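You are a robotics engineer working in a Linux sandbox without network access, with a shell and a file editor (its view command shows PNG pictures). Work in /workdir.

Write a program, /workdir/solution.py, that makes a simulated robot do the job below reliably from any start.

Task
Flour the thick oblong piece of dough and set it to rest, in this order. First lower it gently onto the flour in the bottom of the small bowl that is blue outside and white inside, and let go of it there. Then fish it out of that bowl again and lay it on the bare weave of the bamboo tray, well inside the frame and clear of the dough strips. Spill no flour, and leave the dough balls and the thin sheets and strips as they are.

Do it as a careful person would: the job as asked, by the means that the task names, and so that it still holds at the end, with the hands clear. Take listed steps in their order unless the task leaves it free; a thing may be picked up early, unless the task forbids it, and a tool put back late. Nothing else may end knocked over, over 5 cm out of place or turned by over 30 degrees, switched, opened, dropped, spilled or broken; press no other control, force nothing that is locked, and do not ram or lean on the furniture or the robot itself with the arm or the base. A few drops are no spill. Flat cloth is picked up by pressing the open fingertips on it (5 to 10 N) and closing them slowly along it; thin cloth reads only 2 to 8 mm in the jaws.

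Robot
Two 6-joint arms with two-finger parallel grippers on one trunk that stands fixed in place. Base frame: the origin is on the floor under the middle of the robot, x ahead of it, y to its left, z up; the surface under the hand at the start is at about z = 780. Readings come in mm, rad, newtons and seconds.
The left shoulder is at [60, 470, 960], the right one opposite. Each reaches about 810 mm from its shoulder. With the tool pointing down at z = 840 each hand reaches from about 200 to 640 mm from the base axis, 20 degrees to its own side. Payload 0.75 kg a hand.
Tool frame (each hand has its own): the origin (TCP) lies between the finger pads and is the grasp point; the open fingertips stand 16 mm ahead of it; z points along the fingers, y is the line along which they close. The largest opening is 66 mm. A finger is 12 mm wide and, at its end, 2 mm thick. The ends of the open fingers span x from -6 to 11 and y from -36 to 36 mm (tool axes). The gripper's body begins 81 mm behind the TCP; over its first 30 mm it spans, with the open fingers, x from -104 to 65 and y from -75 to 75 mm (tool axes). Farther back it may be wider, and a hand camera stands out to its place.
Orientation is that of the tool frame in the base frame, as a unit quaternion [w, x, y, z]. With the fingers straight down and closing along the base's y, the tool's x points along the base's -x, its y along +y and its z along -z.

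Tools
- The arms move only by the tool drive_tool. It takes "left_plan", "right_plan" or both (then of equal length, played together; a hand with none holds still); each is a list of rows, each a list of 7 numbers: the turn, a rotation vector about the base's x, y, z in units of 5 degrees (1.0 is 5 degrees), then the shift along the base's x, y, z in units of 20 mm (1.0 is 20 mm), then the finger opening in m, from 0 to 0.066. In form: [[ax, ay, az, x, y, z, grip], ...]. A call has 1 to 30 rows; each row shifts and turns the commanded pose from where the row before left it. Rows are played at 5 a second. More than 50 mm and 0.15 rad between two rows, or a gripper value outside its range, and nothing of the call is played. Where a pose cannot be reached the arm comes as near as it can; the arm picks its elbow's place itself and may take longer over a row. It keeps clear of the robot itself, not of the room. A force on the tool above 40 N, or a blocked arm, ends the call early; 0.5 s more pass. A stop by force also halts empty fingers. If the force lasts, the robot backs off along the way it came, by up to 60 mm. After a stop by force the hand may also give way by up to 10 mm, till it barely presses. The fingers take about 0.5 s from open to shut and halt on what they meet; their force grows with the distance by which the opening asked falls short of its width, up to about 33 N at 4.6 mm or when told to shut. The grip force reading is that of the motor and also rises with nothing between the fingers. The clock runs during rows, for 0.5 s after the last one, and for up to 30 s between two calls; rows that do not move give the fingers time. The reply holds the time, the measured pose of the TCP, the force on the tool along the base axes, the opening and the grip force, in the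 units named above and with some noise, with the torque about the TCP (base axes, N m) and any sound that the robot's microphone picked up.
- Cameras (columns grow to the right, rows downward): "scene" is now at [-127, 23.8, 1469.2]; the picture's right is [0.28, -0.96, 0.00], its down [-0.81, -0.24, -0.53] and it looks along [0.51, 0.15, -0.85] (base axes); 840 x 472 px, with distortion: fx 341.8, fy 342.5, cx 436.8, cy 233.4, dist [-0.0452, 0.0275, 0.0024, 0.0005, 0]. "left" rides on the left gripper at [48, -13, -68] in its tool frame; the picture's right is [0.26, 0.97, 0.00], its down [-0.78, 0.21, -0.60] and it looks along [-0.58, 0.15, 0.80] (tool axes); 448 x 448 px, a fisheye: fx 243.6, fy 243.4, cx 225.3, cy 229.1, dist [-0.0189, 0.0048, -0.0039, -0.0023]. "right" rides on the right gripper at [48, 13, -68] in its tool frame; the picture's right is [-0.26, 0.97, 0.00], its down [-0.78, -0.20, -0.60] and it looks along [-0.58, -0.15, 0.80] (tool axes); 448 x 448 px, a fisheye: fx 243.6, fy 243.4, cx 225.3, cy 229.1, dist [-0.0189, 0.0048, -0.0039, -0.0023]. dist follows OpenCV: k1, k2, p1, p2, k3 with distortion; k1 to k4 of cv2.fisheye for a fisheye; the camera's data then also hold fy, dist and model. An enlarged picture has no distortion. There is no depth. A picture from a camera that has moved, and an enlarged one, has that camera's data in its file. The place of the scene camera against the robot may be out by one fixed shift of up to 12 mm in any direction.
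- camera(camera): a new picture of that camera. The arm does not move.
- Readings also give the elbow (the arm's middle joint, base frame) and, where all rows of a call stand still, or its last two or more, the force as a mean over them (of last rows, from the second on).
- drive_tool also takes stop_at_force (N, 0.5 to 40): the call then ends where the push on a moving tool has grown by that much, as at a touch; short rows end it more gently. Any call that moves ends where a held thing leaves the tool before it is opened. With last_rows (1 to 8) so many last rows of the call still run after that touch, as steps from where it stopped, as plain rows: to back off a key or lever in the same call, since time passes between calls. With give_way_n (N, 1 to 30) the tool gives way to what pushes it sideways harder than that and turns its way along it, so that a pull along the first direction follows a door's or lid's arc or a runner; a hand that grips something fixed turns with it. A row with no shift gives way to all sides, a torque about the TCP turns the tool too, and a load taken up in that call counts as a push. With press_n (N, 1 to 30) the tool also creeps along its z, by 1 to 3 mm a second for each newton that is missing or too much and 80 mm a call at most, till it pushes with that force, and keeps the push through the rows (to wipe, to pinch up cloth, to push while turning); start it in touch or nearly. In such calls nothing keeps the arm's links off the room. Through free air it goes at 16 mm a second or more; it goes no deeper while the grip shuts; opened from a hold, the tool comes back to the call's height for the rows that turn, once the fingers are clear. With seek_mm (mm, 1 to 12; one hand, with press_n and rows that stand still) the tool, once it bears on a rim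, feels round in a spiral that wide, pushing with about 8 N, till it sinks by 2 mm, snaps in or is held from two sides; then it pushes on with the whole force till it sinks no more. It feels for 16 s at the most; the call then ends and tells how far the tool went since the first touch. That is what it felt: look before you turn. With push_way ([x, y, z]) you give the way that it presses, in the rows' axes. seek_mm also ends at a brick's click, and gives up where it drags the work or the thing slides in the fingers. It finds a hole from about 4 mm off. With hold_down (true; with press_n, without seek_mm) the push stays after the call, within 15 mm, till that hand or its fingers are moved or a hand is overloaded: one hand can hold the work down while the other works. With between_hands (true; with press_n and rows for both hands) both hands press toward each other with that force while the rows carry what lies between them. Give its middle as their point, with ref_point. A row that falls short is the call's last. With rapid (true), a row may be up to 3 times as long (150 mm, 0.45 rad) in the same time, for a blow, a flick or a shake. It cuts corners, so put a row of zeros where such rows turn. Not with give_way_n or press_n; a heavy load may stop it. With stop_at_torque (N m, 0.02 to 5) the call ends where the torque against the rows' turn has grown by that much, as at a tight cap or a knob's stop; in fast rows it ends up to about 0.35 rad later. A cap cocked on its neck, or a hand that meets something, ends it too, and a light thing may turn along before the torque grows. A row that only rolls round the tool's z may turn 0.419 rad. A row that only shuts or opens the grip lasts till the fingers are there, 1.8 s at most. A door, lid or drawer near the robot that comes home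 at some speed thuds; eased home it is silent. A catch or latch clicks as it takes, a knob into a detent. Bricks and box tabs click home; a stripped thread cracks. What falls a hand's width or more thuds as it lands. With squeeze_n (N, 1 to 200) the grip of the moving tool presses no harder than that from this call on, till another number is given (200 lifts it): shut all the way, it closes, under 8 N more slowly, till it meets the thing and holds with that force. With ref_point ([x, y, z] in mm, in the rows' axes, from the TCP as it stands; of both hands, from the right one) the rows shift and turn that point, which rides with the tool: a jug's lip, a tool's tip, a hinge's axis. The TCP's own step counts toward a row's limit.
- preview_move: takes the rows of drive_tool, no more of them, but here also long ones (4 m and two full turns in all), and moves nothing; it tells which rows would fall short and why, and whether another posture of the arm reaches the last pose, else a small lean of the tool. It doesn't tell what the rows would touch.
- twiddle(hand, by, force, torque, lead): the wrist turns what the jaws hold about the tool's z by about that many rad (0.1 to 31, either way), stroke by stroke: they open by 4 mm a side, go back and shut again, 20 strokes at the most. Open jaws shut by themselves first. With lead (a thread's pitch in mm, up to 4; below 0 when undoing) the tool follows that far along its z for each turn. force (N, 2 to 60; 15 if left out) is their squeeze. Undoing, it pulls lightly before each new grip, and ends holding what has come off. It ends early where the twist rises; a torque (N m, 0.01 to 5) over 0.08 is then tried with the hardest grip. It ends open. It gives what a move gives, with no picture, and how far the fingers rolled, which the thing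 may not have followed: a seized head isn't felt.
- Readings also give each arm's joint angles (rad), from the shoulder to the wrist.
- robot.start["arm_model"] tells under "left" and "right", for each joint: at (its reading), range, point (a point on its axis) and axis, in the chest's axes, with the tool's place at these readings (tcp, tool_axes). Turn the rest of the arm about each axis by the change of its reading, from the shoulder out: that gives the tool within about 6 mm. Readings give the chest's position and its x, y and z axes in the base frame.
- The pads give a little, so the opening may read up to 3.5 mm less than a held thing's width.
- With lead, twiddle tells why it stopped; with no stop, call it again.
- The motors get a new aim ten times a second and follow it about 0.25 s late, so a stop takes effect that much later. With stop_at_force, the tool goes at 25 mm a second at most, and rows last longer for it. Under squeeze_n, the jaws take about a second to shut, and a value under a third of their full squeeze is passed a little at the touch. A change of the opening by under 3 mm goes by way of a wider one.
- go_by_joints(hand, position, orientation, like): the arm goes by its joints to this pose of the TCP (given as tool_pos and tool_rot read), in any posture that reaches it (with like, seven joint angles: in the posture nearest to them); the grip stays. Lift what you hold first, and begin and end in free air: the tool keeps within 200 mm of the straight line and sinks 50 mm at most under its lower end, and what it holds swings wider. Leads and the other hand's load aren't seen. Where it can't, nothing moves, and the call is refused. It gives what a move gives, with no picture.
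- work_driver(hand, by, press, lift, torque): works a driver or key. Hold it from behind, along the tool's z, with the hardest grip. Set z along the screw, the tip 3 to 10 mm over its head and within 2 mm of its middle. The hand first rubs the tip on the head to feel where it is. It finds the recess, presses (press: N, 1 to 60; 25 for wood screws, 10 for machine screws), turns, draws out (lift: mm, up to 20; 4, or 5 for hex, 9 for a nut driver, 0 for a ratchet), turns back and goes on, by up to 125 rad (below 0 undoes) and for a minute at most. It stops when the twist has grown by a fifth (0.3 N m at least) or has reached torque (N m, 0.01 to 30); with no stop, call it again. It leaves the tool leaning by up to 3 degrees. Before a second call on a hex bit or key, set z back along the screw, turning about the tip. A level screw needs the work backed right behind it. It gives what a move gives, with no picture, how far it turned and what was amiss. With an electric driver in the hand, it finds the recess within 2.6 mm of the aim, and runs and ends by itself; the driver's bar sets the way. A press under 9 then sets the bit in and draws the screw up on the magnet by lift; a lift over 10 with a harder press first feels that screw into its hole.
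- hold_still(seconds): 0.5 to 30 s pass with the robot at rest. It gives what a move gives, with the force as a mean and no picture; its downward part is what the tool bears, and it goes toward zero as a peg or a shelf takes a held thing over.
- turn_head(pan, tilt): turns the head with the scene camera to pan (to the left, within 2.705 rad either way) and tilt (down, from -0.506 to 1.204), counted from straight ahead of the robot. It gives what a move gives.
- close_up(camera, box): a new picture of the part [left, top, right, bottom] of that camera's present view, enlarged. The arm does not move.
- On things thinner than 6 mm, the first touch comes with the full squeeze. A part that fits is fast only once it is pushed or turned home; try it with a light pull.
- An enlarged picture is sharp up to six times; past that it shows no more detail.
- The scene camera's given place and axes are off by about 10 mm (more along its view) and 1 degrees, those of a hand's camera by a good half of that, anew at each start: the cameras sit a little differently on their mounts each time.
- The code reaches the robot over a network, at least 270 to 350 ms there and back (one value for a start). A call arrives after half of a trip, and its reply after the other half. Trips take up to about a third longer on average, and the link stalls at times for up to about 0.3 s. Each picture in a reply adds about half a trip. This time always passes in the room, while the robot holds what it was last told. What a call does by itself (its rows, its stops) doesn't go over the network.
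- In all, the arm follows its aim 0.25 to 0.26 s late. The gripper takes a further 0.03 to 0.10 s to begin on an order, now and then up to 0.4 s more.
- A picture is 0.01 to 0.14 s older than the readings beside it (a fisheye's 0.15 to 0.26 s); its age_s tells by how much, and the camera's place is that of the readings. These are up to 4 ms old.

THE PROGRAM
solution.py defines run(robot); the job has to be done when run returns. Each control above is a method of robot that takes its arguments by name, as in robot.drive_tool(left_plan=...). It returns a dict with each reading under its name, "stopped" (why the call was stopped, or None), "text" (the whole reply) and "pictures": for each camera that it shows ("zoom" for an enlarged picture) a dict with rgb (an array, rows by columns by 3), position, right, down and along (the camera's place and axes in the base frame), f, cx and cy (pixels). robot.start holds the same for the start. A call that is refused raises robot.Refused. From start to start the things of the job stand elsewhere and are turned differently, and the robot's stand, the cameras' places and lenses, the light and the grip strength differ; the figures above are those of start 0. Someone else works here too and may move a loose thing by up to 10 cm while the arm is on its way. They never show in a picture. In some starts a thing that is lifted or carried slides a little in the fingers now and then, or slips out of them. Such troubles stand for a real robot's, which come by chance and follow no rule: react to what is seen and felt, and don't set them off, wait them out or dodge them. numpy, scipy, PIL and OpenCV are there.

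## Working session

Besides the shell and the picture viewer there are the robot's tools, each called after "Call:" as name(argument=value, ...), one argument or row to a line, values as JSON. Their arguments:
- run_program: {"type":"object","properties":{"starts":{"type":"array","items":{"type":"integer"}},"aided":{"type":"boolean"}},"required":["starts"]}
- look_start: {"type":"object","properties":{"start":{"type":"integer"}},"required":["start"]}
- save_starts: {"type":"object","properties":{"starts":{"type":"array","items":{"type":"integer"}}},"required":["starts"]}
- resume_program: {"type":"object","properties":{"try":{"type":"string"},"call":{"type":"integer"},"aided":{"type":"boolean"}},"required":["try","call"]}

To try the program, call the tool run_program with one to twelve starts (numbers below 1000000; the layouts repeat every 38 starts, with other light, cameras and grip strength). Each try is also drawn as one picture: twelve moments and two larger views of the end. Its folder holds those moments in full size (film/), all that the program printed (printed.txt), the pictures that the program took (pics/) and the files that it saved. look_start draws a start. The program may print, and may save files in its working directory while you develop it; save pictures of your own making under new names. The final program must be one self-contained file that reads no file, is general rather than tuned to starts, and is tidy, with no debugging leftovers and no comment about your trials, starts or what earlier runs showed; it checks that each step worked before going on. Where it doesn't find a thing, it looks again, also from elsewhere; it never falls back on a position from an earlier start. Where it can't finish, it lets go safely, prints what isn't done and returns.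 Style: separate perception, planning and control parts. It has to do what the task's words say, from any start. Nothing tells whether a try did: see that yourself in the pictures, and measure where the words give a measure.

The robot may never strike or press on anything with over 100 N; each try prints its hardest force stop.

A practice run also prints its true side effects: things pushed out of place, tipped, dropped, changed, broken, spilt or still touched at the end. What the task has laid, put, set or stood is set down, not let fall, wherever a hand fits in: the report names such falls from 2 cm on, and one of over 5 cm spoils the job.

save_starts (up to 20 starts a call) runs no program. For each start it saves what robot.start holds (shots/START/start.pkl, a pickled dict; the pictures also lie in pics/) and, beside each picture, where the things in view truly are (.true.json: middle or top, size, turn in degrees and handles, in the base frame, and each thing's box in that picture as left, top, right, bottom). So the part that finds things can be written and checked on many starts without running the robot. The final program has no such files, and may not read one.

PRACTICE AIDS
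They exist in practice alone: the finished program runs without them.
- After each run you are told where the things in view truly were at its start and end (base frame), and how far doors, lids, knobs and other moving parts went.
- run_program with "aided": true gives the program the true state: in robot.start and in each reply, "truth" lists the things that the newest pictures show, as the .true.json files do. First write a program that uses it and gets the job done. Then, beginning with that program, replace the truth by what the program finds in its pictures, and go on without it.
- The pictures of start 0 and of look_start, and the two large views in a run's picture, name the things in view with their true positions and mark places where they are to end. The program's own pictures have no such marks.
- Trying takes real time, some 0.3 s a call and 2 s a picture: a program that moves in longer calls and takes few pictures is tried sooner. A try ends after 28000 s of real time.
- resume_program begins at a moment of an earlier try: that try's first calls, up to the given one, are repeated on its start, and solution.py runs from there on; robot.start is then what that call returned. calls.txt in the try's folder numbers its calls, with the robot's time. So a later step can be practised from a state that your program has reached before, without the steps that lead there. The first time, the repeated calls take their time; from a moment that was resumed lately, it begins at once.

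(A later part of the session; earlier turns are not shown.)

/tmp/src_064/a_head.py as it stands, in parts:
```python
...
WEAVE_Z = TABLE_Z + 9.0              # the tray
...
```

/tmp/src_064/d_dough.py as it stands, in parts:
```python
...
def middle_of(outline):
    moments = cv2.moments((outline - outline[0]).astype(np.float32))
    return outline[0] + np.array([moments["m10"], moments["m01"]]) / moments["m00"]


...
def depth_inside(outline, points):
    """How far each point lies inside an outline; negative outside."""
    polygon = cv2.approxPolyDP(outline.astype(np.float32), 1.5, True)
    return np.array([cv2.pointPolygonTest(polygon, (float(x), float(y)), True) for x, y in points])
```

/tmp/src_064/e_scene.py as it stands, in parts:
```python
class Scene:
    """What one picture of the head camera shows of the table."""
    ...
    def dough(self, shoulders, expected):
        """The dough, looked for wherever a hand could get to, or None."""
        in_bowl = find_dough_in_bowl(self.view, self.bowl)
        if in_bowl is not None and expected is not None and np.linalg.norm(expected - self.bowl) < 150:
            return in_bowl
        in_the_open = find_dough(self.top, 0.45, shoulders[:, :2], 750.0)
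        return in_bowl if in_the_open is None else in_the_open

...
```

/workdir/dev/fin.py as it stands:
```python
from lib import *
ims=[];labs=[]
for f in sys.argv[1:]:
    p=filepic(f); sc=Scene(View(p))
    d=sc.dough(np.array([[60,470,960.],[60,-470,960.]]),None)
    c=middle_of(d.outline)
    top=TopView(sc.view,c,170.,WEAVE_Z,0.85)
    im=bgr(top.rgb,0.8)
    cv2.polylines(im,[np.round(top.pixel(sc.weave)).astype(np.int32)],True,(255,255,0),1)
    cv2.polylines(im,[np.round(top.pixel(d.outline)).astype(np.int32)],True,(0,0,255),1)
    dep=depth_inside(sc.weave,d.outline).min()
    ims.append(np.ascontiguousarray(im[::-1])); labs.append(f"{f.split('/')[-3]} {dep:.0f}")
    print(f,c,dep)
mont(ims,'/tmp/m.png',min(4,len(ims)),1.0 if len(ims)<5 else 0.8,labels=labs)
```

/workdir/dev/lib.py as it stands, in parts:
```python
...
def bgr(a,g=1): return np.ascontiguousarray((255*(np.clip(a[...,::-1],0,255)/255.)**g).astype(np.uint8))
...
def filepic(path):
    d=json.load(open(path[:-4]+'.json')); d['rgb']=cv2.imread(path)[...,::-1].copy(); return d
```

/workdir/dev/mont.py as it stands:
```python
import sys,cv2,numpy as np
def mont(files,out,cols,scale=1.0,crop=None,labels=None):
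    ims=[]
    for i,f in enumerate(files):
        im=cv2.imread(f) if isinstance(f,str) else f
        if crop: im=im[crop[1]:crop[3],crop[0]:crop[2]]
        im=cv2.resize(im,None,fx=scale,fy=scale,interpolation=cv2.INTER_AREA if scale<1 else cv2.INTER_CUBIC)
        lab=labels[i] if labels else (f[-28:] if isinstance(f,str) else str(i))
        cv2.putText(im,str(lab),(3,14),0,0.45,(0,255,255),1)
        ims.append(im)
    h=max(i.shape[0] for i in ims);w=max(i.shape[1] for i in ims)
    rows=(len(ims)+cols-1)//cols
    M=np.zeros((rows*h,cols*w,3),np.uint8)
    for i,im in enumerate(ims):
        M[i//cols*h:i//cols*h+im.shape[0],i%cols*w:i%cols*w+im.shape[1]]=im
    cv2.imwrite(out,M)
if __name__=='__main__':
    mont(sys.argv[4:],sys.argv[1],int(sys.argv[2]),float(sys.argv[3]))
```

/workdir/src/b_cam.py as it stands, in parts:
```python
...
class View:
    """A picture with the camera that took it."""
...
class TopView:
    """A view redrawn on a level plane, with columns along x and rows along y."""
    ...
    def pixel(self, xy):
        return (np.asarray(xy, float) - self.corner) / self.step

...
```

Call:
run_program(
  starts=[191,195,199,201,202,212,217,218,220,223,224,227],
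)

```text
start 191: the program ran to its end; ended at 197 s after 106 calls; force stops 0; side effects: none; picture: runs/066_start191/film.png
truly, at the start (base frame, mm): flattened dough piece middle [427.0, -215.0, 784.0]; cereal bowl middle [280.0, 116.0, 814.0], turned -58.0 degrees; bamboo tray middle [742.0, 454.0, 796.0], turned 89.0 degrees; floury dough bowl middle [608.0, 58.0, 827.0], turned -90.0 degrees; dough lump middle [616.0, 74.0, 827.0]; rested dough strip middle [609.0, 483.0, 791.0], its own corners [[688.0, 466.0, 790.0], [688.0, 493.0, 791.0], [531.0, 499.0, 791.0], [530.0, 472.0, 791.0]], 100% lying open; purple spatula middle [522.0, -296.0, 784.0], turned -151.0 degrees
truly, at the end (base frame, mm): flattened dough piece middle [622.0, 378.0, 797.0]; cereal bowl middle [280.0, 116.0, 814.0], turned -58.0 degrees; bamboo tray middle [742.0, 454.0, 796.0], turned 89.0 degrees; pasta machine crank middle [503.0, -495.0, 871.0], turned to -0.0 degrees (shut 0.0, open 360.0); left wide noodle roller middle [563.0, -599.0, 887.0], turned to 0.0 degrees (shut 0.0, open 360.0); right wide noodle roller middle [562.0, -616.0, 887.0], turned to 0.0 degrees (shut 0.0, open 360.0); plain roller middle [566.0, -548.0, 880.0], turned to -0.0 degrees (shut 0.0, open 360.0); left fine noodle roller middle [561.0, -635.0, 887.0], turned to 0.0 degrees (shut 0.0, open 360.0); right fine noodle roller middle [560.0, -652.0, 887.0], turned to 0.0 degrees (shut 0.0, open 360.0); rested dough strip middle [606.0, 559.0, 791.0], its own corners [[681.0, 544.0, 790.0], [681.0, 570.0, 790.0], [532.0, 573.0, 790.0], [532.0, 547.0, 790.0]], 100% lying open; thickness dial middle [668.0, -536.0, 880.0], turned to 45.0 degrees (shut 0.0, open 270.0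); rested dough strip middle [609.0, 483.0, 791.0], its own corners [[688.0, 466.0, 790.0], [688.0, 493.0, 791.0], [531.0, 499.0, 791.0], [530.0, 472.0, 791.0]], 100% lying open; rested dough strip middle [618.0, 597.0, 791.0], its own corners [[700.0, 577.0, 791.0], [701.0, 606.0, 791.0], [536.0, 615.0, 790.0], [535.0, 586.0, 791.0]], 100% lying open; rested dough strip middle [621.0, 521.0, 791.0], its own corners [[709.0, 505.0, 790.0], [709.0, 535.0, 791.0], [532.0, 536.0, 791.0], [533.0, 505.0, 791.0]], 100% lying open
truly, parts that move: pasta machine crank turns from 0 (shut) to 360 (open) degrees: -0 at the start, -0 to -0 on the way, -0 at the end; right wide noodle roller turns from 0 (shut) to 360 (open) degrees: 0 at the start, 0 to 0 on the way, 0 at the end; plain roller turns from 0 (shut) to 360 (open) degrees: -0 at the start, -0 to -0 on the way, -0 at the end; right fine noodle roller turns from 0 (shut) to 360 (open) degrees: 0 at the start, 0 to 0 on the way, 0 at the end; thickness dial turns from 0 (shut) to 270 (open) degrees: 45 at the start, 45 to 45 on the way, 45 at the end; left wide noodle roller turns from 0 (shut) to 360 (open) degrees: 0 at the start, 0 to 0 on the way, 0 at the end; left fine noodle roller turns from 0 (shut) to 360 (open) degrees: 0 at the start, 0 to 0 on the way, 0 at the end
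Done: the floured dough rests on the tray's bare weave.

start 195: the program ran to its end; ended at 188 s after 96 calls; force stops 0; side effects: none; picture: runs/066_start195/film.png
truly, at the start (base frame, mm): flattened dough piece middle [477.0, -215.0, 784.0]; cereal bowl middle [325.0, -41.0, 814.0], turned -148.0 degrees; bamboo tray middle [775.0, 445.0, 796.0], turned 93.0 degrees; floury dough bowl middle [658.0, 58.0, 827.0], turned -90.0 degrees; purple spatula middle [572.0, -296.0, 784.0], turned -151.0 degrees; dough lump middle [666.0, 74.0, 827.0]
truly, at the end (base frame, mm): flattened dough piece middle [669.0, 336.0, 798.0]; cereal bowl middle [325.0, -41.0, 814.0], turned -148.0 degrees; bamboo tray middle [775.0, 445.0, 796.0], turned 93.0 degrees; pasta machine crank middle [553.0, -495.0, 871.0], turned to -0.0 degrees (shut 0.0, open 360.0); left wide noodle roller middle [613.0, -599.0, 887.0], turned to 0.0 degrees (shut 0.0, open 360.0); right wide noodle roller middle [612.0, -616.0, 887.0], turned to 0.0 degrees (shut 0.0, open 360.0); plain roller middle [616.0, -548.0, 880.0], turned to -0.0 degrees (shut 0.0, open 360.0); left fine noodle roller middle [611.0, -635.0, 887.0], turned to 0.0 degrees (shut 0.0, open 360.0); right fine noodle roller middle [610.0, -652.0, 887.0], turned to 0.0 degrees (shut 0.0, open 360.0); rested dough strip middle [632.0, 540.0, 791.0], its own corners [[707.0, 530.0, 791.0], [705.0, 556.0, 790.0], [557.0, 549.0, 790.0], [559.0, 523.0, 790.0]], 100% lying open; rested dough strip middle [641.0, 578.0, 791.0], its own corners [[724.0, 565.0, 791.0], [723.0, 594.0, 791.0], [557.0, 591.0, 790.0], [558.0, 562.0, 791.0]], 100% lying open; thickness dial middle [718.0, -536.0, 880.0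], turned to 45.0 degrees (shut 0.0, open 270.0)
truly, parts that move: pasta machine crank turns from 0 (shut) to 360 (open) degrees: -0 at the start, -0 to -0 on the way, -0 at the end; right wide noodle roller turns from 0 (shut) to 360 (open) degrees: 0 at the start, 0 to 0 on the way, 0 at the end; plain roller turns from 0 (shut) to 360 (open) degrees: -0 at the start, -0 to -0 on the way, -0 at the end; left fine noodle roller turns from 0 (shut) to 360 (open) degrees: 0 at the start, 0 to 0 on the way, 0 at the end; right fine noodle roller turns from 0 (shut) to 360 (open) degrees: 0 at the start, 0 to 0 on the way, 0 at the end; thickness dial turns from 0 (shut) to 270 (open) degrees: 45 at the start, 45 to 45 on the way, 45 at the end; left wide noodle roller turns from 0 (shut) to 360 (open) degrees: 0 at the start, 0 to 0 on the way, 0 at the end
Done: the floured dough rests on the tray's bare weave.

start 199: the program ran to its end; ended at 227 s after 124 calls; force stops 0; side effects: none; picture: runs/066_start199/film.png
truly, at the start (base frame, mm): flattened dough piece middle [427.0, -265.0, 784.0]; cereal bowl middle [322.0, 58.0, 814.0], turned -89.0 degrees; bamboo tray middle [730.0, 373.0, 796.0], turned -90.0 degrees; floury dough bowl middle [608.0, 8.0, 827.0], turned -90.0 degrees; dough lump middle [616.0, 24.0, 827.0]; purple spatula middle [522.0, -346.0, 784.0], turned -151.0 degrees
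truly, at the end (base frame, mm): flattened dough piece middle [678.0, 415.0, 798.0]; cereal bowl middle [322.0, 58.0, 814.0], turned -89.0 degrees; bamboo tray middle [730.0, 373.0, 796.0], turned -90.0 degrees; pasta machine crank middle [503.0, -545.0, 871.0], turned to -0.0 degrees (shut 0.0, open 360.0); plain roller middle [566.0, -598.0, 880.0], turned to -0.0 degrees (shut 0.0, open 360.0); left wide noodle roller middle [563.0, -649.0, 887.0], turned to 0.0 degrees (shut 0.0, open 360.0); right wide noodle roller middle [562.0, -666.0, 887.0], turned to 0.0 degrees (shut 0.0, open 360.0); left fine noodle roller middle [561.0, -685.0, 887.0], turned to 0.0 degrees (shut 0.0, open 360.0); right fine noodle roller middle [560.0, -702.0, 887.0], turned to 0.0 degrees (shut 0.0, open 360.0); thickness dial middle [668.0, -586.0, 880.0], turned to 45.0 degrees (shut 0.0, open 270.0); purple spatula middle [522.0, -346.0, 784.0], turned -151.0 degrees
truly, parts that move: pasta machine crank turns from 0 (shut) to 360 (open) degrees: -0 at the start, -0 to -0 on the way, -0 at the end; plain roller turns from 0 (shut) to 360 (open) degrees: -0 at the start, -0 to -0 on the way, -0 at the end; right wide noodle roller turns from 0 (shut) to 360 (open) degrees: 0 at the start, 0 to 0 on the way, 0 at the end; left fine noodle roller turns from 0 (shut) to 360 (open) degrees: 0 at the start, 0 to 0 on the way, 0 at the end; right fine noodle roller turns from 0 (shut) to 360 (open) degrees: 0 at the start, 0 to 0 on the way, 0 at the end; thickness dial turns from 0 (shut) to 270 (open) degrees: 45 at the start, 45 to 45 on the way, 45 at the end; left wide noodle roller turns from 0 (shut) to 360 (open) degrees: 0 at the start, 0 to 0 on the way, 0 at the end
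Looking again, since the left hand has lost the dough.
Done: the floured dough rests on the tray's bare weave.

start 201: the program ran to its end; ended at 195 s after 106 calls; force stops 0; side effects: none; picture: runs/066_start201/film.png
truly, at the start (base frame, mm): flattened dough piece middle [427.0, -265.0, 784.0]; cereal bowl middle [324.0, 48.0, 814.0], turned -136.0 degrees; bamboo tray middle [743.0, 414.0, 796.0], turned 89.0 degrees; floury dough bowl middle [608.0, 8.0, 827.0], turned -90.0 degrees; dough lump middle [616.0, 24.0, 827.0]; purple spatula middle [522.0, -346.0, 784.0], turned -151.0 degrees
truly, at the end (base frame, mm): flattened dough piece middle [628.0, 337.0, 797.0]; cereal bowl middle [324.0, 48.0, 814.0], turned -136.0 degrees; bamboo tray middle [743.0, 414.0, 796.0], turned 89.0 degrees; pasta machine crank middle [503.0, -545.0, 871.0], turned to -0.0 degrees (shut 0.0, open 360.0); plain roller middle [566.0, -598.0, 880.0], turned to -0.0 degrees (shut 0.0, open 360.0); left wide noodle roller middle [563.0, -649.0, 887.0], turned to 0.0 degrees (shut 0.0, open 360.0); right wide noodle roller middle [562.0, -666.0, 887.0], turned to 0.0 degrees (shut 0.0, open 360.0); left fine noodle roller middle [561.0, -685.0, 887.0], turned to 0.0 degrees (shut 0.0, open 360.0); right fine noodle roller middle [560.0, -702.0, 887.0], turned to 0.0 degrees (shut 0.0, open 360.0); thickness dial middle [668.0, -586.0, 880.0], turned to 45.0 degrees (shut 0.0, open 270.0); rested dough strip middle [608.0, 519.0, 791.0], its own corners [[682.0, 504.0, 790.0], [682.0, 530.0, 790.0], [533.0, 534.0, 790.0], [533.0, 508.0, 790.0]], 100% lying open; rested dough strip middle [619.0, 557.0, 791.0], its own corners [[702.0,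 537.0, 791.0], [703.0, 566.0, 791.0], [537.0, 576.0, 790.0], [536.0, 547.0, 791.0]], 100% lying open; purple spatula middle [522.0, -346.0, 784.0], turned -151.0 degrees; rested dough strip middle [622.0, 481.0, 791.0], its own corners [[710.0, 465.0, 790.0], [710.0, 496.0, 791.0], [533.0, 496.0, 791.0], [534.0, 466.0, 791.0]], 100% lying open; rested dough strip middle [610.0, 443.0, 791.0], its own corners [[689.0, 426.0, 790.0], [689.0, 453.0, 791.0], [532.0, 460.0, 791.0], [531.0, 433.0, 791.0]], 100% lying open
truly, parts that move: pasta machine crank turns from 0 (shut) to 360 (open) degrees: -0 at the start, -0 to -0 on the way, -0 at the end; plain roller turns from 0 (shut) to 360 (open) degrees: -0 at the start, -0 to -0 on the way, -0 at the end; thickness dial turns from 0 (shut) to 270 (open) degrees: 45 at the start, 45 to 45 on the way, 45 at the end; right wide noodle roller turns from 0 (shut) to 360 (open) degrees: 0 at the start, 0 to 0 on the way, 0 at the end; right fine noodle roller turns from 0 (shut) to 360 (open) degrees: 0 at the start, 0 to 0 on the way, 0 at the end; left wide noodle roller turns from 0 (shut) to 360 (open) degrees: 0 at the start, 0 to 0 on the way, 0 at the end; left fine noodle roller turns from 0 (shut) to 360 (open) degrees: 0 at the start, 0 to 0 on the way, 0 at the end
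Done: the floured dough rests on the tray's bare weave.

start 202: the program ran to its end; ended at 190 s after 99 calls; force stops 0; side effects: none; picture: runs/066_start202/film.png
truly, at the start (base frame, mm): flattened dough piece middle [477.0, -215.0, 784.0]; cereal bowl middle [365.0, 30.0, 814.0], turned -132.0 degrees; bamboo tray middle [740.0, 459.0, 796.0], turned 95.0 degrees; floury dough bowl middle [658.0, 58.0, 827.0], turned -90.0 degrees; purple spatula middle [572.0, -296.0, 784.0], turned -151.0 degrees; dough lump middle [666.0, 74.0, 827.0]
truly, at the end (base frame, mm): flattened dough piece middle [642.0, 363.0, 797.0]; cereal bowl middle [365.0, 30.0, 814.0], turned -132.0 degrees; bamboo tray middle [740.0, 459.0, 796.0], turned 95.0 degrees; pasta machine crank middle [553.0, -495.0, 871.0], turned to -0.0 degrees (shut 0.0, open 360.0); left wide noodle roller middle [613.0, -599.0, 887.0], turned to 0.0 degrees (shut 0.0, open 360.0); right wide noodle roller middle [612.0, -616.0, 887.0], turned to 0.0 degrees (shut 0.0, open 360.0); left fine noodle roller middle [611.0, -635.0, 887.0], turned to 0.0 degrees (shut 0.0, open 360.0); plain roller middle [616.0, -548.0, 880.0], turned to -0.0 degrees (shut 0.0, open 360.0); right fine noodle roller middle [610.0, -652.0, 887.0], turned to 0.0 degrees (shut 0.0, open 360.0); rested dough strip middle [594.0, 549.0, 791.0], its own corners [[670.0, 542.0, 790.0], [667.0, 568.0, 790.0], [519.0, 556.0, 790.0], [521.0, 530.0, 790.0]], 100% lying open; rested dough strip middle [602.0, 588.0, 791.0], its own corners [[685.0, 577.0, 791.0], [684.0, 606.0, 791.0], [518.0, 598.0, 790.0], [520.0, 569.0, 791.0]], 100% lying open; rested dough strip middle [612.0, 513.0, 791.0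], its own corners [[702.0, 506.0, 790.0], [699.0, 537.0, 791.0], [523.0, 518.0, 791.0], [526.0, 488.0, 791.0]], 100% lying open; rested dough strip middle [605.0, 474.0, 791.0], its own corners [[685.0, 465.0, 790.0], [682.0, 492.0, 791.0], [525.0, 482.0, 791.0], [527.0, 455.0, 791.0]], 100% lying open
truly, parts that move: pasta machine crank turns from 0 (shut) to 360 (open) degrees: -0 at the start, -0 to -0 on the way, -0 at the end; plain roller turns from 0 (shut) to 360 (open) degrees: -0 at the start, -0 to -0 on the way, -0 at the end; right fine noodle roller turns from 0 (shut) to 360 (open) degrees: 0 at the start, 0 to 0 on the way, 0 at the end; left wide noodle roller turns from 0 (shut) to 360 (open) degrees: 0 at the start, 0 to 0 on the way, 0 at the end; right wide noodle roller turns from 0 (shut) to 360 (open) degrees: 0 at the start, 0 to 0 on the way, 0 at the end; thickness dial turns from 0 (shut) to 270 (open) degrees: 45 at the start, 45 to 45 on the way, 45 at the end; left fine noodle roller turns from 0 (shut) to 360 (open) degrees: 0 at the start, 0 to 0 on the way, 0 at the end
Done: the floured dough rests on the tray's bare weave.

start 212: the program ran to its end; ended at 195 s after 99 calls; force stops 0; side effects: none; picture: runs/066_start212/film.png
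truly, at the start (base frame, mm): flattened dough piece middle [427.0, -215.0, 784.0]; cereal bowl middle [277.0, 59.0, 814.0], turned 2.0 degrees; bamboo tray middle [731.0, 456.0, 796.0], turned 86.0 degrees; floury dough bowl middle [608.0, 58.0, 827.0], turned -90.0 degrees; dough lump middle [616.0, 74.0, 827.0]
truly, at the end (base frame, mm): flattened dough piece middle [632.0, 380.0, 797.0]; cereal bowl middle [277.0, 59.0, 814.0], turned 2.0 degrees; bamboo tray middle [731.0, 456.0, 796.0], turned 86.0 degrees; pasta machine crank middle [503.0, -495.0, 871.0], turned to -0.0 degrees (shut 0.0, open 360.0); left wide noodle roller middle [563.0, -600.0, 887.0], turned to 0.0 degrees (shut 0.0, open 360.0); right wide noodle roller middle [562.0, -617.0, 887.0], turned to 0.0 degrees (shut 0.0, open 360.0); left fine noodle roller middle [561.0, -635.0, 887.0], turned to 0.0 degrees (shut 0.0, open 360.0); plain roller middle [566.0, -548.0, 880.0], turned to -0.0 degrees (shut 0.0, open 360.0); right fine noodle roller middle [560.0, -652.0, 887.0], turned to 0.0 degrees (shut 0.0, open 360.0); thickness dial middle [668.0, -536.0, 880.0], turned to 45.0 degrees (shut 0.0, open 270.0); rested dough strip middle [601.0, 567.0, 791.0], its own corners [[674.0, 549.0, 790.0], [676.0, 575.0, 790.0], [527.0, 585.0, 790.0], [526.0, 559.0, 790.0]], 100% lying open; rested dough strip middle [600.0, 491.0, 791.0], its own corners [[677.0, 470.0, 790.0], [679.0, 497.0, 791.0], [522.0, 511.0, 791.0], [520.0, 484.0, 791.0]], 100% lying open; rested dough strip middle [613.0, 528.0, 791.0], its own corners [[701.0, 508.0, 790.0], [702.0, 539.0, 791.0], [525.0, 548.0, 791.0], [524.0, 517.0, 791.0]], 100% lying open; rested dough strip middle [614.0, 605.0, 791.0], its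 own corners [[695.0, 581.0, 791.0], [698.0, 610.0, 791.0], [533.0, 627.0, 790.0], [530.0, 598.0, 791.0]], 100% lying open
truly, parts that move: pasta machine crank turns from 0 (shut) to 360 (open) degrees: -0 at the start, -0 to -0 on the way, -0 at the end; plain roller turns from 0 (shut) to 360 (open) degrees: -0 at the start, -0 to -0 on the way, -0 at the end; left wide noodle roller turns from 0 (shut) to 360 (open) degrees: 0 at the start, 0 to 0 on the way, 0 at the end; right wide noodle roller turns from 0 (shut) to 360 (open) degrees: 0 at the start, 0 to 0 on the way, 0 at the end; left fine noodle roller turns from 0 (shut) to 360 (open) degrees: 0 at the start, 0 to 0 on the way, 0 at the end; right fine noodle roller turns from 0 (shut) to 360 (open) degrees: 0 at the start, 0 to 0 on the way, 0 at the end; thickness dial turns from 0 (shut) to 270 (open) degrees: 45 at the start, 45 to 45 on the way, 45 at the end
Done: the floured dough rests on the tray's bare weave.

start 217: the program ran to its end; ended at 195 s after 101 calls; force stops 0; side effects: none; picture: runs/066_start217/film.png
truly, at the start (base frame, mm): flattened dough piece middle [427.0, -215.0, 784.0]; cereal bowl middle [285.0, 135.0, 814.0], turned -121.0 degrees; bamboo tray middle [653.0, 408.0, 796.0], turned -90.0 degrees; floury dough bowl middle [608.0, 58.0, 827.0], turned -90.0 degrees; dough lump middle [616.0, 74.0, 827.0]; purple spatula middle [522.0, -296.0, 784.0], turned -151.0 degrees
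truly, at the end (base frame, mm): flattened dough piece middle [584.0, 473.0, 796.0]; cereal bowl middle [285.0, 135.0, 814.0], turned -121.0 degrees; bamboo tray middle [653.0, 408.0, 796.0], turned -90.0 degrees; pasta machine crank middle [503.0, -495.0, 871.0], turned to -0.0 degrees (shut 0.0, open 360.0); left wide noodle roller middle [563.0, -600.0, 887.0], turned to 0.0 degrees (shut 0.0, open 360.0); right wide noodle roller middle [562.0, -617.0, 887.0], turned to 0.0 degrees (shut 0.0, open 360.0); plain roller middle [566.0, -548.0, 880.0], turned to -0.0 degrees (shut 0.0, open 360.0); left fine noodle roller middle [561.0, -635.0, 887.0], turned to 0.0 degrees (shut 0.0, open 360.0); right fine noodle roller middle [560.0, -652.0, 887.0], turned to 0.0 degrees (shut 0.0, open 360.0); thickness dial middle [668.0, -536.0, 880.0], turned to 45.0 degrees (shut 0.0, open 270.0)
truly, parts that move: pasta machine crank turns from 0 (shut) to 360 (open) degrees: -0 at the start, -0 to -0 on the way, -0 at the end; left wide noodle roller turns from 0 (shut) to 360 (open) degrees: 0 at the start, 0 to 0 on the way, 0 at the end; right wide noodle roller turns from 0 (shut) to 360 (open) degrees: 0 at the start, 0 to 0 on the way, 0 at the end; plain roller turns from 0 (shut) to 360 (open) degrees: -0 at the start, -0 to -0 on the way, -0 at the end; left fine noodle roller turns from 0 (shut) to 360 (open) degrees: 0 at the start, 0 to 0 on the way, 0 at the end; right fine noodle roller turns from 0 (shut) to 360 (open) degrees: 0 at the start, 0 to 0 on the way, 0 at the end; thickness dial turns from 0 (shut) to 270 (open) degrees: 45 at the start, 45 to 45 on the way, 45 at the end
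Done: the floured dough rests on the tray's bare weave.

start 218: the program ran to its end; ended at 252 s after 132 calls; force stops 0; side effects: none; picture: runs/066_start218/film.png
truly, at the start (base frame, mm): flattened dough piece middle [477.0, -215.0, 784.0]; cereal bowl middle [356.0, -31.0, 814.0], turned -36.0 degrees; bamboo tray middle [738.0, 454.0, 796.0], turned 83.0 degrees; floury dough bowl middle [658.0, 58.0, 827.0], turned -90.0 degrees; purple spatula middle [572.0, -296.0, 784.0], turned -151.0 degrees; dough lump middle [666.0, 74.0, 827.0]
truly, at the end (base frame, mm): flattened dough piece middle [623.0, 445.0, 796.0]; cereal bowl middle [356.0, -31.0, 814.0], turned -36.0 degrees; bamboo tray middle [738.0, 454.0, 796.0], turned 83.0 degrees; pasta machine crank middle [553.0, -495.0, 871.0], turned to -0.0 degrees (shut 0.0, open 360.0); left wide noodle roller middle [613.0, -600.0, 887.0], turned to 0.0 degrees (shut 0.0, open 360.0); right wide noodle roller middle [612.0, -617.0, 887.0], turned to 0.0 degrees (shut 0.0, open 360.0); plain roller middle [616.0, -548.0, 880.0], turned to -0.0 degrees (shut 0.0, open 360.0); left fine noodle roller middle [611.0, -635.0, 887.0], turned to 0.0 degrees (shut 0.0, open 360.0); right fine noodle roller middle [610.0, -652.0, 887.0], turned to 0.0 degrees (shut 0.0, open 360.0); rested dough strip middle [615.0, 573.0, 791.0], its own corners [[687.0, 550.0, 790.0], [690.0, 576.0, 790.0], [543.0, 596.0, 790.0], [540.0, 570.0, 790.0]], 100% lying open; rested dough strip middle [609.0, 497.0, 791.0], its own corners [[685.0, 472.0, 790.0], [689.0, 498.0, 791.0], [533.0, 522.0, 791.0], [529.0, 496.0, 791.0]], 100% lying open; rested dough strip middle [625.0, 534.0, 791.0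], its own corners [[711.0, 508.0, 790.0], [714.0, 538.0, 791.0], [539.0, 558.0, 791.0], [536.0, 528.0, 791.0]], 100% lying open; rested dough strip middle [631.0, 610.0, 791.0], its own corners [[710.0, 581.0, 791.0], [715.0, 610.0, 791.0], [551.0, 637.0, 790.0], [547.0, 609.0, 791.0]], 100% lying open
truly, parts that move: pasta machine crank turns from 0 (shut) to 360 (open) degrees: -0 at the start, -0 to -0 on the way, -0 at the end; left wide noodle roller turns from 0 (shut) to 360 (open) degrees: 0 at the start, 0 to 0 on the way, 0 at the end; plain roller turns from 0 (shut) to 360 (open) degrees: -0 at the start, -0 to -0 on the way, -0 at the end; right wide noodle roller turns from 0 (shut) to 360 (open) degrees: 0 at the start, 0 to 0 on the way, 0 at the end; right fine noodle roller turns from 0 (shut) to 360 (open) degrees: 0 at the start, 0 to 0 on the way, 0 at the end; thickness dial turns from 0 (shut) to 270 (open) degrees: 45 at the start, 45 to 45 on the way, 45 at the end; left fine noodle roller turns from 0 (shut) to 360 (open) degrees: 0 at the start, 0 to 0 on the way, 0 at the end
Looking again, since the right hand has lost the dough.
Done: the floured dough rests on the tray's bare weave.

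start 220: the program ran to its end; ended at 193 s after 103 calls; force stops 0; side effects: none; picture: runs/066_start220/film.png
truly, at the start (base frame, mm): flattened dough piece middle [427.0, -215.0, 784.0]; cereal bowl middle [383.0, 21.0, 814.0], turned -5.0 degrees; bamboo tray middle [743.0, 440.0, 796.0], turned 86.0 degrees; dough lump middle [616.0, 74.0, 827.0]; floury dough bowl middle [608.0, 58.0, 827.0], turned -90.0 degrees
truly, at the end (base frame, mm): flattened dough piece middle [632.0, 375.0, 798.0]; cereal bowl middle [383.0, 21.0, 814.0], turned -5.0 degrees; bamboo tray middle [743.0, 440.0, 796.0], turned 86.0 degrees; pasta machine crank middle [503.0, -495.0, 871.0], turned to -0.0 degrees (shut 0.0, open 360.0); left wide noodle roller middle [563.0, -599.0, 887.0], turned to 0.0 degrees (shut 0.0, open 360.0); right wide noodle roller middle [562.0, -616.0, 887.0], turned to 0.0 degrees (shut 0.0, open 360.0); plain roller middle [566.0, -548.0, 880.0], turned to -0.0 degrees (shut 0.0, open 360.0); left fine noodle roller middle [561.0, -635.0, 887.0], turned to 0.0 degrees (shut 0.0, open 360.0); right fine noodle roller middle [560.0, -652.0, 887.0], turned to 0.0 degrees (shut 0.0, open 360.0); thickness dial middle [668.0, -536.0, 880.0], turned to 45.0 degrees (shut 0.0, open 270.0); rested dough strip middle [613.0, 551.0, 791.0], its own corners [[686.0, 533.0, 790.0], [687.0, 559.0, 790.0], [539.0, 569.0, 790.0], [538.0, 544.0, 790.0]], 100% lying open; rested dough strip middle [612.0, 475.0, 791.0], its own corners [[689.0, 455.0, 790.0], [691.0, 481.0, 791.0], [534.0, 495.0, 791.0], [532.0, 468.0, 791.0]], 100% lying open; rested dough strip middle [626.0, 589.0, 791.0], its own corners [[707.0, 565.0, 791.0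], [710.0, 594.0, 791.0], [545.0, 611.0, 790.0], [542.0, 582.0, 791.0]], 100% lying open; rested dough strip middle [625.0, 512.0, 791.0], its own corners [[713.0, 492.0, 790.0], [714.0, 523.0, 791.0], [537.0, 532.0, 791.0], [536.0, 501.0, 791.0]], 100% lying open
truly, parts that move: pasta machine crank turns from 0 (shut) to 360 (open) degrees: -0 at the start, -0 to -0 on the way, -0 at the end; right wide noodle roller turns from 0 (shut) to 360 (open) degrees: 0 at the start, 0 to 0 on the way, 0 at the end; right fine noodle roller turns from 0 (shut) to 360 (open) degrees: 0 at the start, 0 to 0 on the way, 0 at the end; left wide noodle roller turns from 0 (shut) to 360 (open) degrees: 0 at the start, 0 to 0 on the way, 0 at the end; left fine noodle roller turns from 0 (shut) to 360 (open) degrees: 0 at the start, 0 to 0 on the way, 0 at the end; plain roller turns from 0 (shut) to 360 (open) degrees: -0 at the start, -0 to -0 on the way, -0 at the end; thickness dial turns from 0 (shut) to 270 (open) degrees: 45 at the start, 45 to 45 on the way, 45 at the end
Done: the floured dough rests on the tray's bare weave.

start 223: the program ran to its end; ended at 259 s after 139 calls; force stops 0; side effects: something was spilt; picture: runs/066_start223/film.png
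truly, at the start (base frame, mm): flattened dough piece middle [427.0, -215.0, 784.0]; cereal bowl middle [364.0, 120.0, 814.0], turned -69.0 degrees; bamboo tray middle [730.0, 422.0, 796.0], turned -90.0 degrees; floury dough bowl middle [608.0, 58.0, 827.0], turned -90.0 degrees; dough lump middle [616.0, 74.0, 827.0]; purple spatula middle [522.0, -296.0, 784.0], turned -151.0 degrees
truly, at the end (base frame, mm): flattened dough piece middle [664.0, 457.0, 797.0]; cereal bowl middle [364.0, 120.0, 814.0], turned -69.0 degrees; bamboo tray middle [730.0, 422.0, 796.0], turned -90.0 degrees; pasta machine crank middle [503.0, -495.0, 871.0], turned to -0.0 degrees (shut 0.0, open 360.0); left wide noodle roller middle [563.0, -600.0, 887.0], turned to 0.0 degrees (shut 0.0, open 360.0); right wide noodle roller middle [562.0, -617.0, 887.0], turned to 0.0 degrees (shut 0.0, open 360.0); plain roller middle [566.0, -548.0, 880.0], turned to -0.0 degrees (shut 0.0, open 360.0); left fine noodle roller middle [561.0, -635.0, 887.0], turned to 0.0 degrees (shut 0.0, open 360.0); right fine noodle roller middle [560.0, -652.0, 887.0], turned to 0.0 degrees (shut 0.0, open 360.0); thickness dial middle [668.0, -536.0, 880.0], turned to 45.0 degrees (shut 0.0, open 270.0)
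truly, parts that move: pasta machine crank turns from 0 (shut) to 360 (open) degrees: -0 at the start, -0 to -0 on the way, -0 at the end; right wide noodle roller turns from 0 (shut) to 360 (open) degrees: 0 at the start, 0 to 0 on the way, 0 at the end; right fine noodle roller turns from 0 (shut) to 360 (open) degrees: 0 at the start, 0 to 0 on the way, 0 at the end; thickness dial turns from 0 (shut) to 270 (open) degrees: 45 at the start, 45 to 45 on the way, 45 at the end; left wide noodle roller turns from 0 (shut) to 360 (open) degrees: 0 at the start, 0 to 0 on the way, 0 at the end; plain roller turns from 0 (shut) to 360 (open) degrees: -0 at the start, -0 to -0 on the way, -0 at the end; left fine noodle roller turns from 0 (shut) to 360 (open) degrees: 0 at the start, 0 to 0 on the way, 0 at the end
Done: the floured dough rests on the tray's bare weave.

start 224: the program ran to its end; ended at 176 s after 97 calls; force stops 0; side effects: none; picture: runs/066_start224/film.png
truly, at the start (base frame, mm): flattened dough piece middle [427.0, -215.0, 784.0]; cereal bowl middle [369.0, 94.0, 814.0], turned 107.0 degrees; bamboo tray middle [741.0, 439.0, 796.0], turned 89.0 degrees; floury dough bowl middle [608.0, 58.0, 827.0], turned -90.0 degrees; purple spatula middle [522.0, -296.0, 784.0], turned -151.0 degrees; dough lump middle [616.0, 74.0, 827.0]
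truly, at the end (base frame, mm): flattened dough piece middle [609.0, 356.0, 797.0]; cereal bowl middle [369.0, 94.0, 814.0], turned 107.0 degrees; bamboo tray middle [741.0, 439.0, 796.0], turned 89.0 degrees; pasta machine crank middle [503.0, -495.0, 871.0], turned to -0.0 degrees (shut 0.0, open 360.0); left wide noodle roller middle [563.0, -599.0, 887.0], turned to 0.0 degrees (shut 0.0, open 360.0); right wide noodle roller middle [562.0, -616.0, 887.0], turned to 0.0 degrees (shut 0.0, open 360.0); plain roller middle [566.0, -548.0, 880.0], turned to -0.0 degrees (shut 0.0, open 360.0); left fine noodle roller middle [561.0, -635.0, 887.0], turned to 0.0 degrees (shut 0.0, open 360.0); right fine noodle roller middle [560.0, -652.0, 887.0], turned to 0.0 degrees (shut 0.0, open 360.0); rested dough strip middle [605.0, 544.0, 791.0], its own corners [[679.0, 529.0, 790.0], [679.0, 555.0, 790.0], [531.0, 558.0, 790.0], [531.0, 532.0, 790.0]], 100% lying open; thickness dial middle [668.0, -536.0, 880.0], turned to 45.0 degrees (shut 0.0, open 270.0); rested dough strip middle [617.0, 582.0, 791.0], its own corners [[699.0, 562.0, 791.0], [700.0, 591.0, 791.0], [534.0, 600.0, 790.0], [533.0, 571.0, 791.0]], 100% lying open; rested dough strip middle [608.0, 468.0, 791.0], its own corners [[687.0, 451.0, 790.0], [687.0, 478.0, 791.0], [529.0, 484.0, 791.0], [529.0, 457.0, 791.0]], 100% lying open; rested dough strip middle [620.0, 505.0, 791.0], its own corners [[708.0, 490.0, 790.0], [708.0, 520.0, 791.0], [531.0, 520.0, 791.0], [531.0, 489.0, 791.0]], 100% lying open
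truly, parts that move: pasta machine crank turns from 0 (shut) to 360 (open) degrees: -0 at the start, -0 to -0 on the way, -0 at the end; plain roller turns from 0 (shut) to 360 (open) degrees: -0 at the start, -0 to -0 on the way, -0 at the end; thickness dial turns from 0 (shut) to 270 (open) degrees: 45 at the start, 45 to 45 on the way, 45 at the end; left wide noodle roller turns from 0 (shut) to 360 (open) degrees: 0 at the start, 0 to 0 on the way, 0 at the end; right wide noodle roller turns from 0 (shut) to 360 (open) degrees: 0 at the start, 0 to 0 on the way, 0 at the end; left fine noodle roller turns from 0 (shut) to 360 (open) degrees: 0 at the start, 0 to 0 on the way, 0 at the end; right fine noodle roller turns from 0 (shut) to 360 (open) degrees: 0 at the start, 0 to 0 on the way, 0 at the end
Done: the floured dough rests on the tray's bare weave.

start 227: the program ran to its end; ended at 241 s after 129 calls; force stops 0; side effects: none; picture: runs/066_start227/film.png
truly, at the start (base frame, mm): flattened dough piece middle [477.0, -215.0, 784.0]; cereal bowl middle [394.0, 103.0, 814.0], turned -168.0 degrees; bamboo tray middle [780.0, 422.0, 796.0], turned -90.0 degrees; dough lump middle [666.0, 74.0, 827.0]; floury dough bowl middle [658.0, 58.0, 827.0], turned -90.0 degrees
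truly, at the end (base frame, mm): flattened dough piece middle [686.0, 480.0, 798.0]; cereal bowl middle [394.0, 103.0, 814.0], turned -168.0 degrees; bamboo tray middle [780.0, 422.0, 796.0], turned -90.0 degrees; pasta machine crank middle [553.0, -495.0, 871.0], turned to -0.0 degrees (shut 0.0, open 360.0); left wide noodle roller middle [613.0, -600.0, 887.0], turned to 0.0 degrees (shut 0.0, open 360.0); right wide noodle roller middle [612.0, -617.0, 887.0], turned to 0.0 degrees (shut 0.0, open 360.0); left fine noodle roller middle [611.0, -635.0, 887.0], turned to 0.0 degrees (shut 0.0, open 360.0); plain roller middle [616.0, -548.0, 880.0], turned to -0.0 degrees (shut 0.0, open 360.0); right fine noodle roller middle [610.0, -652.0, 887.0], turned to 0.0 degrees (shut 0.0, open 360.0)
truly, parts that move: pasta machine crank turns from 0 (shut) to 360 (open) degrees: -0 at the start, -0 to -0 on the way, -0 at the end; right wide noodle roller turns from 0 (shut) to 360 (open) degrees: 0 at the start, 0 to 0 on the way, 0 at the end; plain roller turns from 0 (shut) to 360 (open) degrees: -0 at the start, -0 to -0 on the way, -0 at the end; left wide noodle roller turns from 0 (shut) to 360 (open) degrees: 0 at the start, 0 to 0 on the way, 0 at the end; right fine noodle roller turns from 0 (shut) to 360 (open) degrees: 0 at the start, 0 to 0 on the way, 0 at the end; thickness dial turns from 0 (shut) to 270 (open) degrees: 45 at the start, 45 to 45 on the way, 45 at the end; left fine noodle roller turns from 0 (shut) to 360 (open) degrees: 0 at the start, 0 to 0 on the way, 0 at the end
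Done: the floured dough rests on the tray's bare weave.
```

```bash
cd /workdir/dev && python fin.py $(for d in ../runs/066_*; do ls $d/pics/*_zoom.png | tail -1; done) >/dev/null
```

```text
Traceback (most recent call last):
  File "/workdir/dev/fin.py", line 6, in <module>
    c=middle_of(d.outline)
                ^^^^^^^^^
AttributeError: 'NoneType' object has no attribute 'outline'
```

View /tmp/m.png

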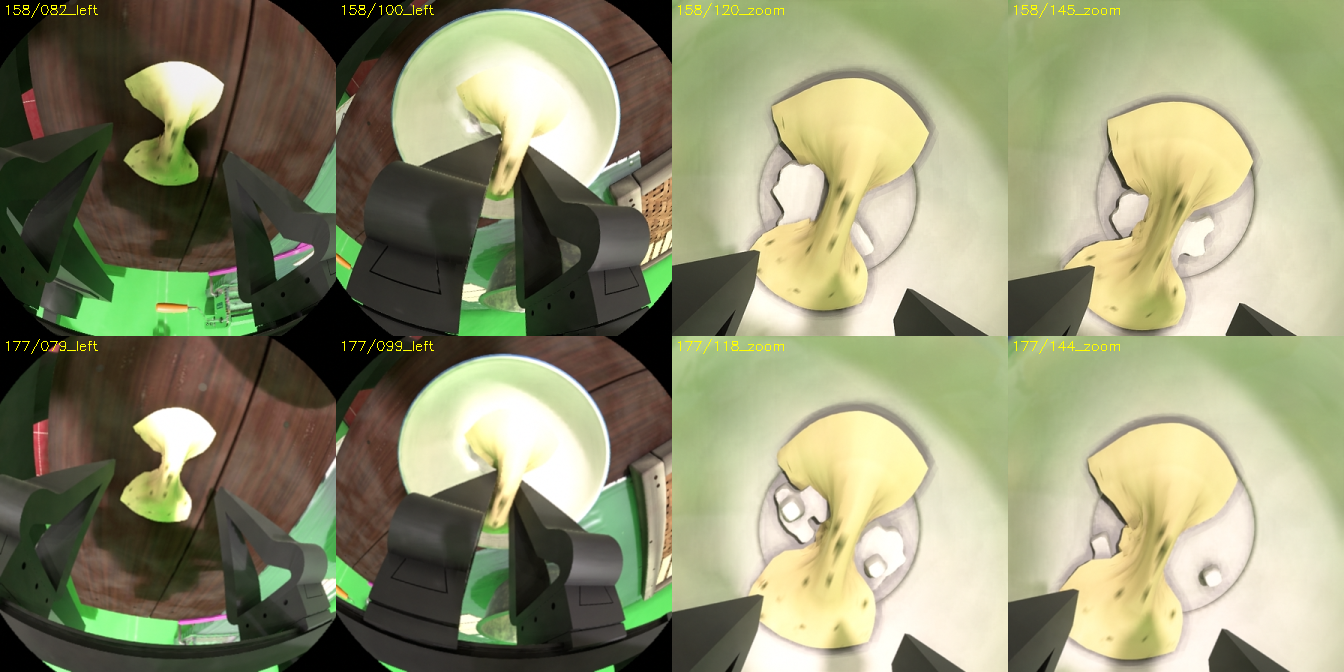

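```bash
cd /workdir/dev && cat > fin.py <<'E'
from lib import *
ims=[];labs=[]
for f in sys.argv[1:]:
    p=filepic(f); sc=Scene(View(p))
    d=sc.dough(np.array([[60,470,960.],[60,-470,960.]]),None)
    c=middle_of(d.outline) if d else middle_of(sc.weave)-[90,0]
    top=TopView(sc.view,c,170.,WEAVE_Z,0.85)
    im=bgr(top.rgb,0.8)
    cv2.polylines(im,[np.round(top.pixel(sc.weave)).astype(np.int32)],True,(255,255,0),1)
    if d: cv2.polylines(im,[np.round(top.pixel(d.outline)).astype(np.int32)],True,(0,0,255),1)
    dep=depth_inside(sc.weave,d.outline).min() if d else np.nan
    ims.append(np.ascontiguousarray(im[::-1])); labs.append(f"{f.split('/')[-3]} {dep:.0f}")
    print(f,c,dep)
mont(ims,'/tmp/m.png',min(4,len(ims)),1.0 if len(ims)<5 else 0.8,labels=labs)
E
python fin.py $(for d in ../runs/066_*; do ls $d/pics/*_zoom.png | tail -1; done) >/dev/null; cd ../runs; for s in 218 223; do echo == $s; awk '{printf "%s:%s%s ", $1,$2,($4=="drive_tool"?"":"_"$4)}' 066_start$s/calls.txt | cut -c190-; echo; ls 066_start$s/pics | grep png | tr '\n' ' '; echo; done
```

```text
== 218
6.0 19:46.3_camera 20:48.0 21:48.4_camera 22:50.6 23:50.9_camera 24:52.7 25:53.1_camera 26:55.2 27:55.5_camera 28:57.5 29:58.6 30:59.6 31:60.7 32:64.8 33:66.1_hold_still 34:67.4 35:69.6 36:71.5 37:74.4 38:78.4 39:79.8_hold_still 40:81.2_hold_still 41:82.8 42:84.2_hold_still 43:87.0 44:88.5 45:93.0 46:93.3_close_up 47:98.5 48:98.8_camera 49:99.4_close_up 50:101.2 51:101.5_camera 52:102.1_close_up 53:104.2 54:106.0 55:107.3 56:108.6 57:109.8 58:111.9 59:113.6 60:115.0_hold_still 61:116.3 62:118.3 63:119.8 64:122.4 65:124.9 66:125.2_camera 67:126.6 68:126.9_camera 69:128.7 70:129.0_camera 71:130.7 72:132.2 73:133.4 74:134.7 75:136.0 76:137.0 77:139.7 78:142.6 79:144.1 80:148.5 81:148.9_close_up 82:154.2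 83:154.5_camera 84:157.6 85:158.0_camera 86:162.4 87:162.7_camera 88:166.1 89:166.5_camera 90:177.3 91:178.4 92:182.4 93:182.7_close_up 94:188.7 95:189.0_camera 96:189.6_close_up 97:191.1 98:191.4_camera 99:192.0_close_up 100:194.1 101:196.0 102:197.3 103:198.7 104:199.7 105:200.8 106:203.5 107:205.7 108:206.8 109:208.1_hold_still 110:210.0 111:211.3_hold_still 112:213.0 113:214.1 114:215.4 115:219.3 116:222.0 117:222.4_close_up 118:224.7 119:226.0 120:227.2 121:228.5 122:229.8 123:230.8 124:235.1 125:238.2 126:239.6 127:242.5 128:242.8_close_up 129:247.0 130:247.3_camera 131:248.9 132:251.8 

000_left.png 000_right.png 000_scene.png 005_scene.png 006_zoom.png 009_right.png 011_right.png 014_right.png 016_right.png 021_zoom.png 024_right.png 027_right.png 029_right.png 032_right.png 034_right.png 059_zoom.png 062_right.png 063_zoom.png 065_right.png 066_zoom.png 084_right.png 086_right.png 088_right.png 102_zoom.png 105_left.png 107_left.png 110_left.png 112_left.png 117_zoom.png 120_left.png 121_zoom.png 123_left.png 124_zoom.png 145_zoom.png 157_zoom.png 159_left.png 
== 223
4.0 19:44.4_camera 20:46.1 21:46.4_camera 22:48.5 23:48.8_camera 24:50.6 25:50.9_camera 26:52.7 27:53.0_camera 28:55.0 29:56.7 30:57.0_camera 31:58.7 32:60.3 33:60.7_camera 34:62.4 35:63.5 36:64.5 37:65.5 38:66.5 39:70.5 40:71.9_hold_still 41:73.6 42:75.0_hold_still 43:77.0 44:78.8 45:81.5 46:84.3 47:86.6 48:87.9 49:89.1 50:90.3 51:91.6 52:92.8 53:93.9 54:98.3 55:101.5 56:103.0 57:107.2 58:107.5_close_up 59:112.0 60:112.3_camera 61:115.7 62:116.1_camera 63:121.1 64:121.5_camera 65:125.2 66:125.5_camera 67:136.1 68:137.2 69:140.4 70:140.8_close_up 71:146.9 72:147.2_camera 73:148.8 74:149.1_camera 75:151.2 76:151.5_camera 77:153.2 78:153.6_camera 79:156.8 80:158.0 81:159.3 82:161.3 83:168.2 84:170.4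 85:172.2 86:174.2 87:176.8 88:177.2_camera 89:178.6 90:178.9_camera 91:180.4 92:180.7_camera 93:182.5 94:184.2 95:185.4 96:186.7 97:187.7 98:190.2 99:193.0 100:194.5 101:197.7 102:198.0_close_up 103:202.9 104:203.3_camera 105:203.8_close_up 106:205.5 107:205.8_camera 108:206.3_close_up 109:208.3 110:210.2 111:211.4 112:212.6 113:213.9 114:214.9 115:217.0 116:219.1 117:221.0 118:222.3_hold_still 119:223.8 120:226.5 121:229.9 122:230.3_close_up 123:232.3 124:233.6_hold_still 125:234.8 126:236.1 127:237.3 128:238.7_hold_still 129:239.9 130:241.2_hold_still 131:242.3 132:243.3 133:244.6_hold_still 134:246.3 135:250.5 136:253.6 137:255.0 138:258.0 139:258.4_close_up 

000_left.png 000_right.png 000_scene.png 005_scene.png 006_zoom.png 009_right.png 011_right.png 014_right.png 016_right.png 022_zoom.png 025_right.png 027_right.png 029_right.png 032_right.png 034_right.png 038_right.png 041_right.png 073_zoom.png 075_left.png 078_left.png 080_left.png 083_left.png 088_zoom.png 091_left.png 093_left.png 095_left.png 097_left.png 109_left.png 112_left.png 114_left.png 126_zoom.png 128_left.png 129_zoom.png 131_left.png 132_zoom.png 148_zoom.png 167_zoom.png 
```

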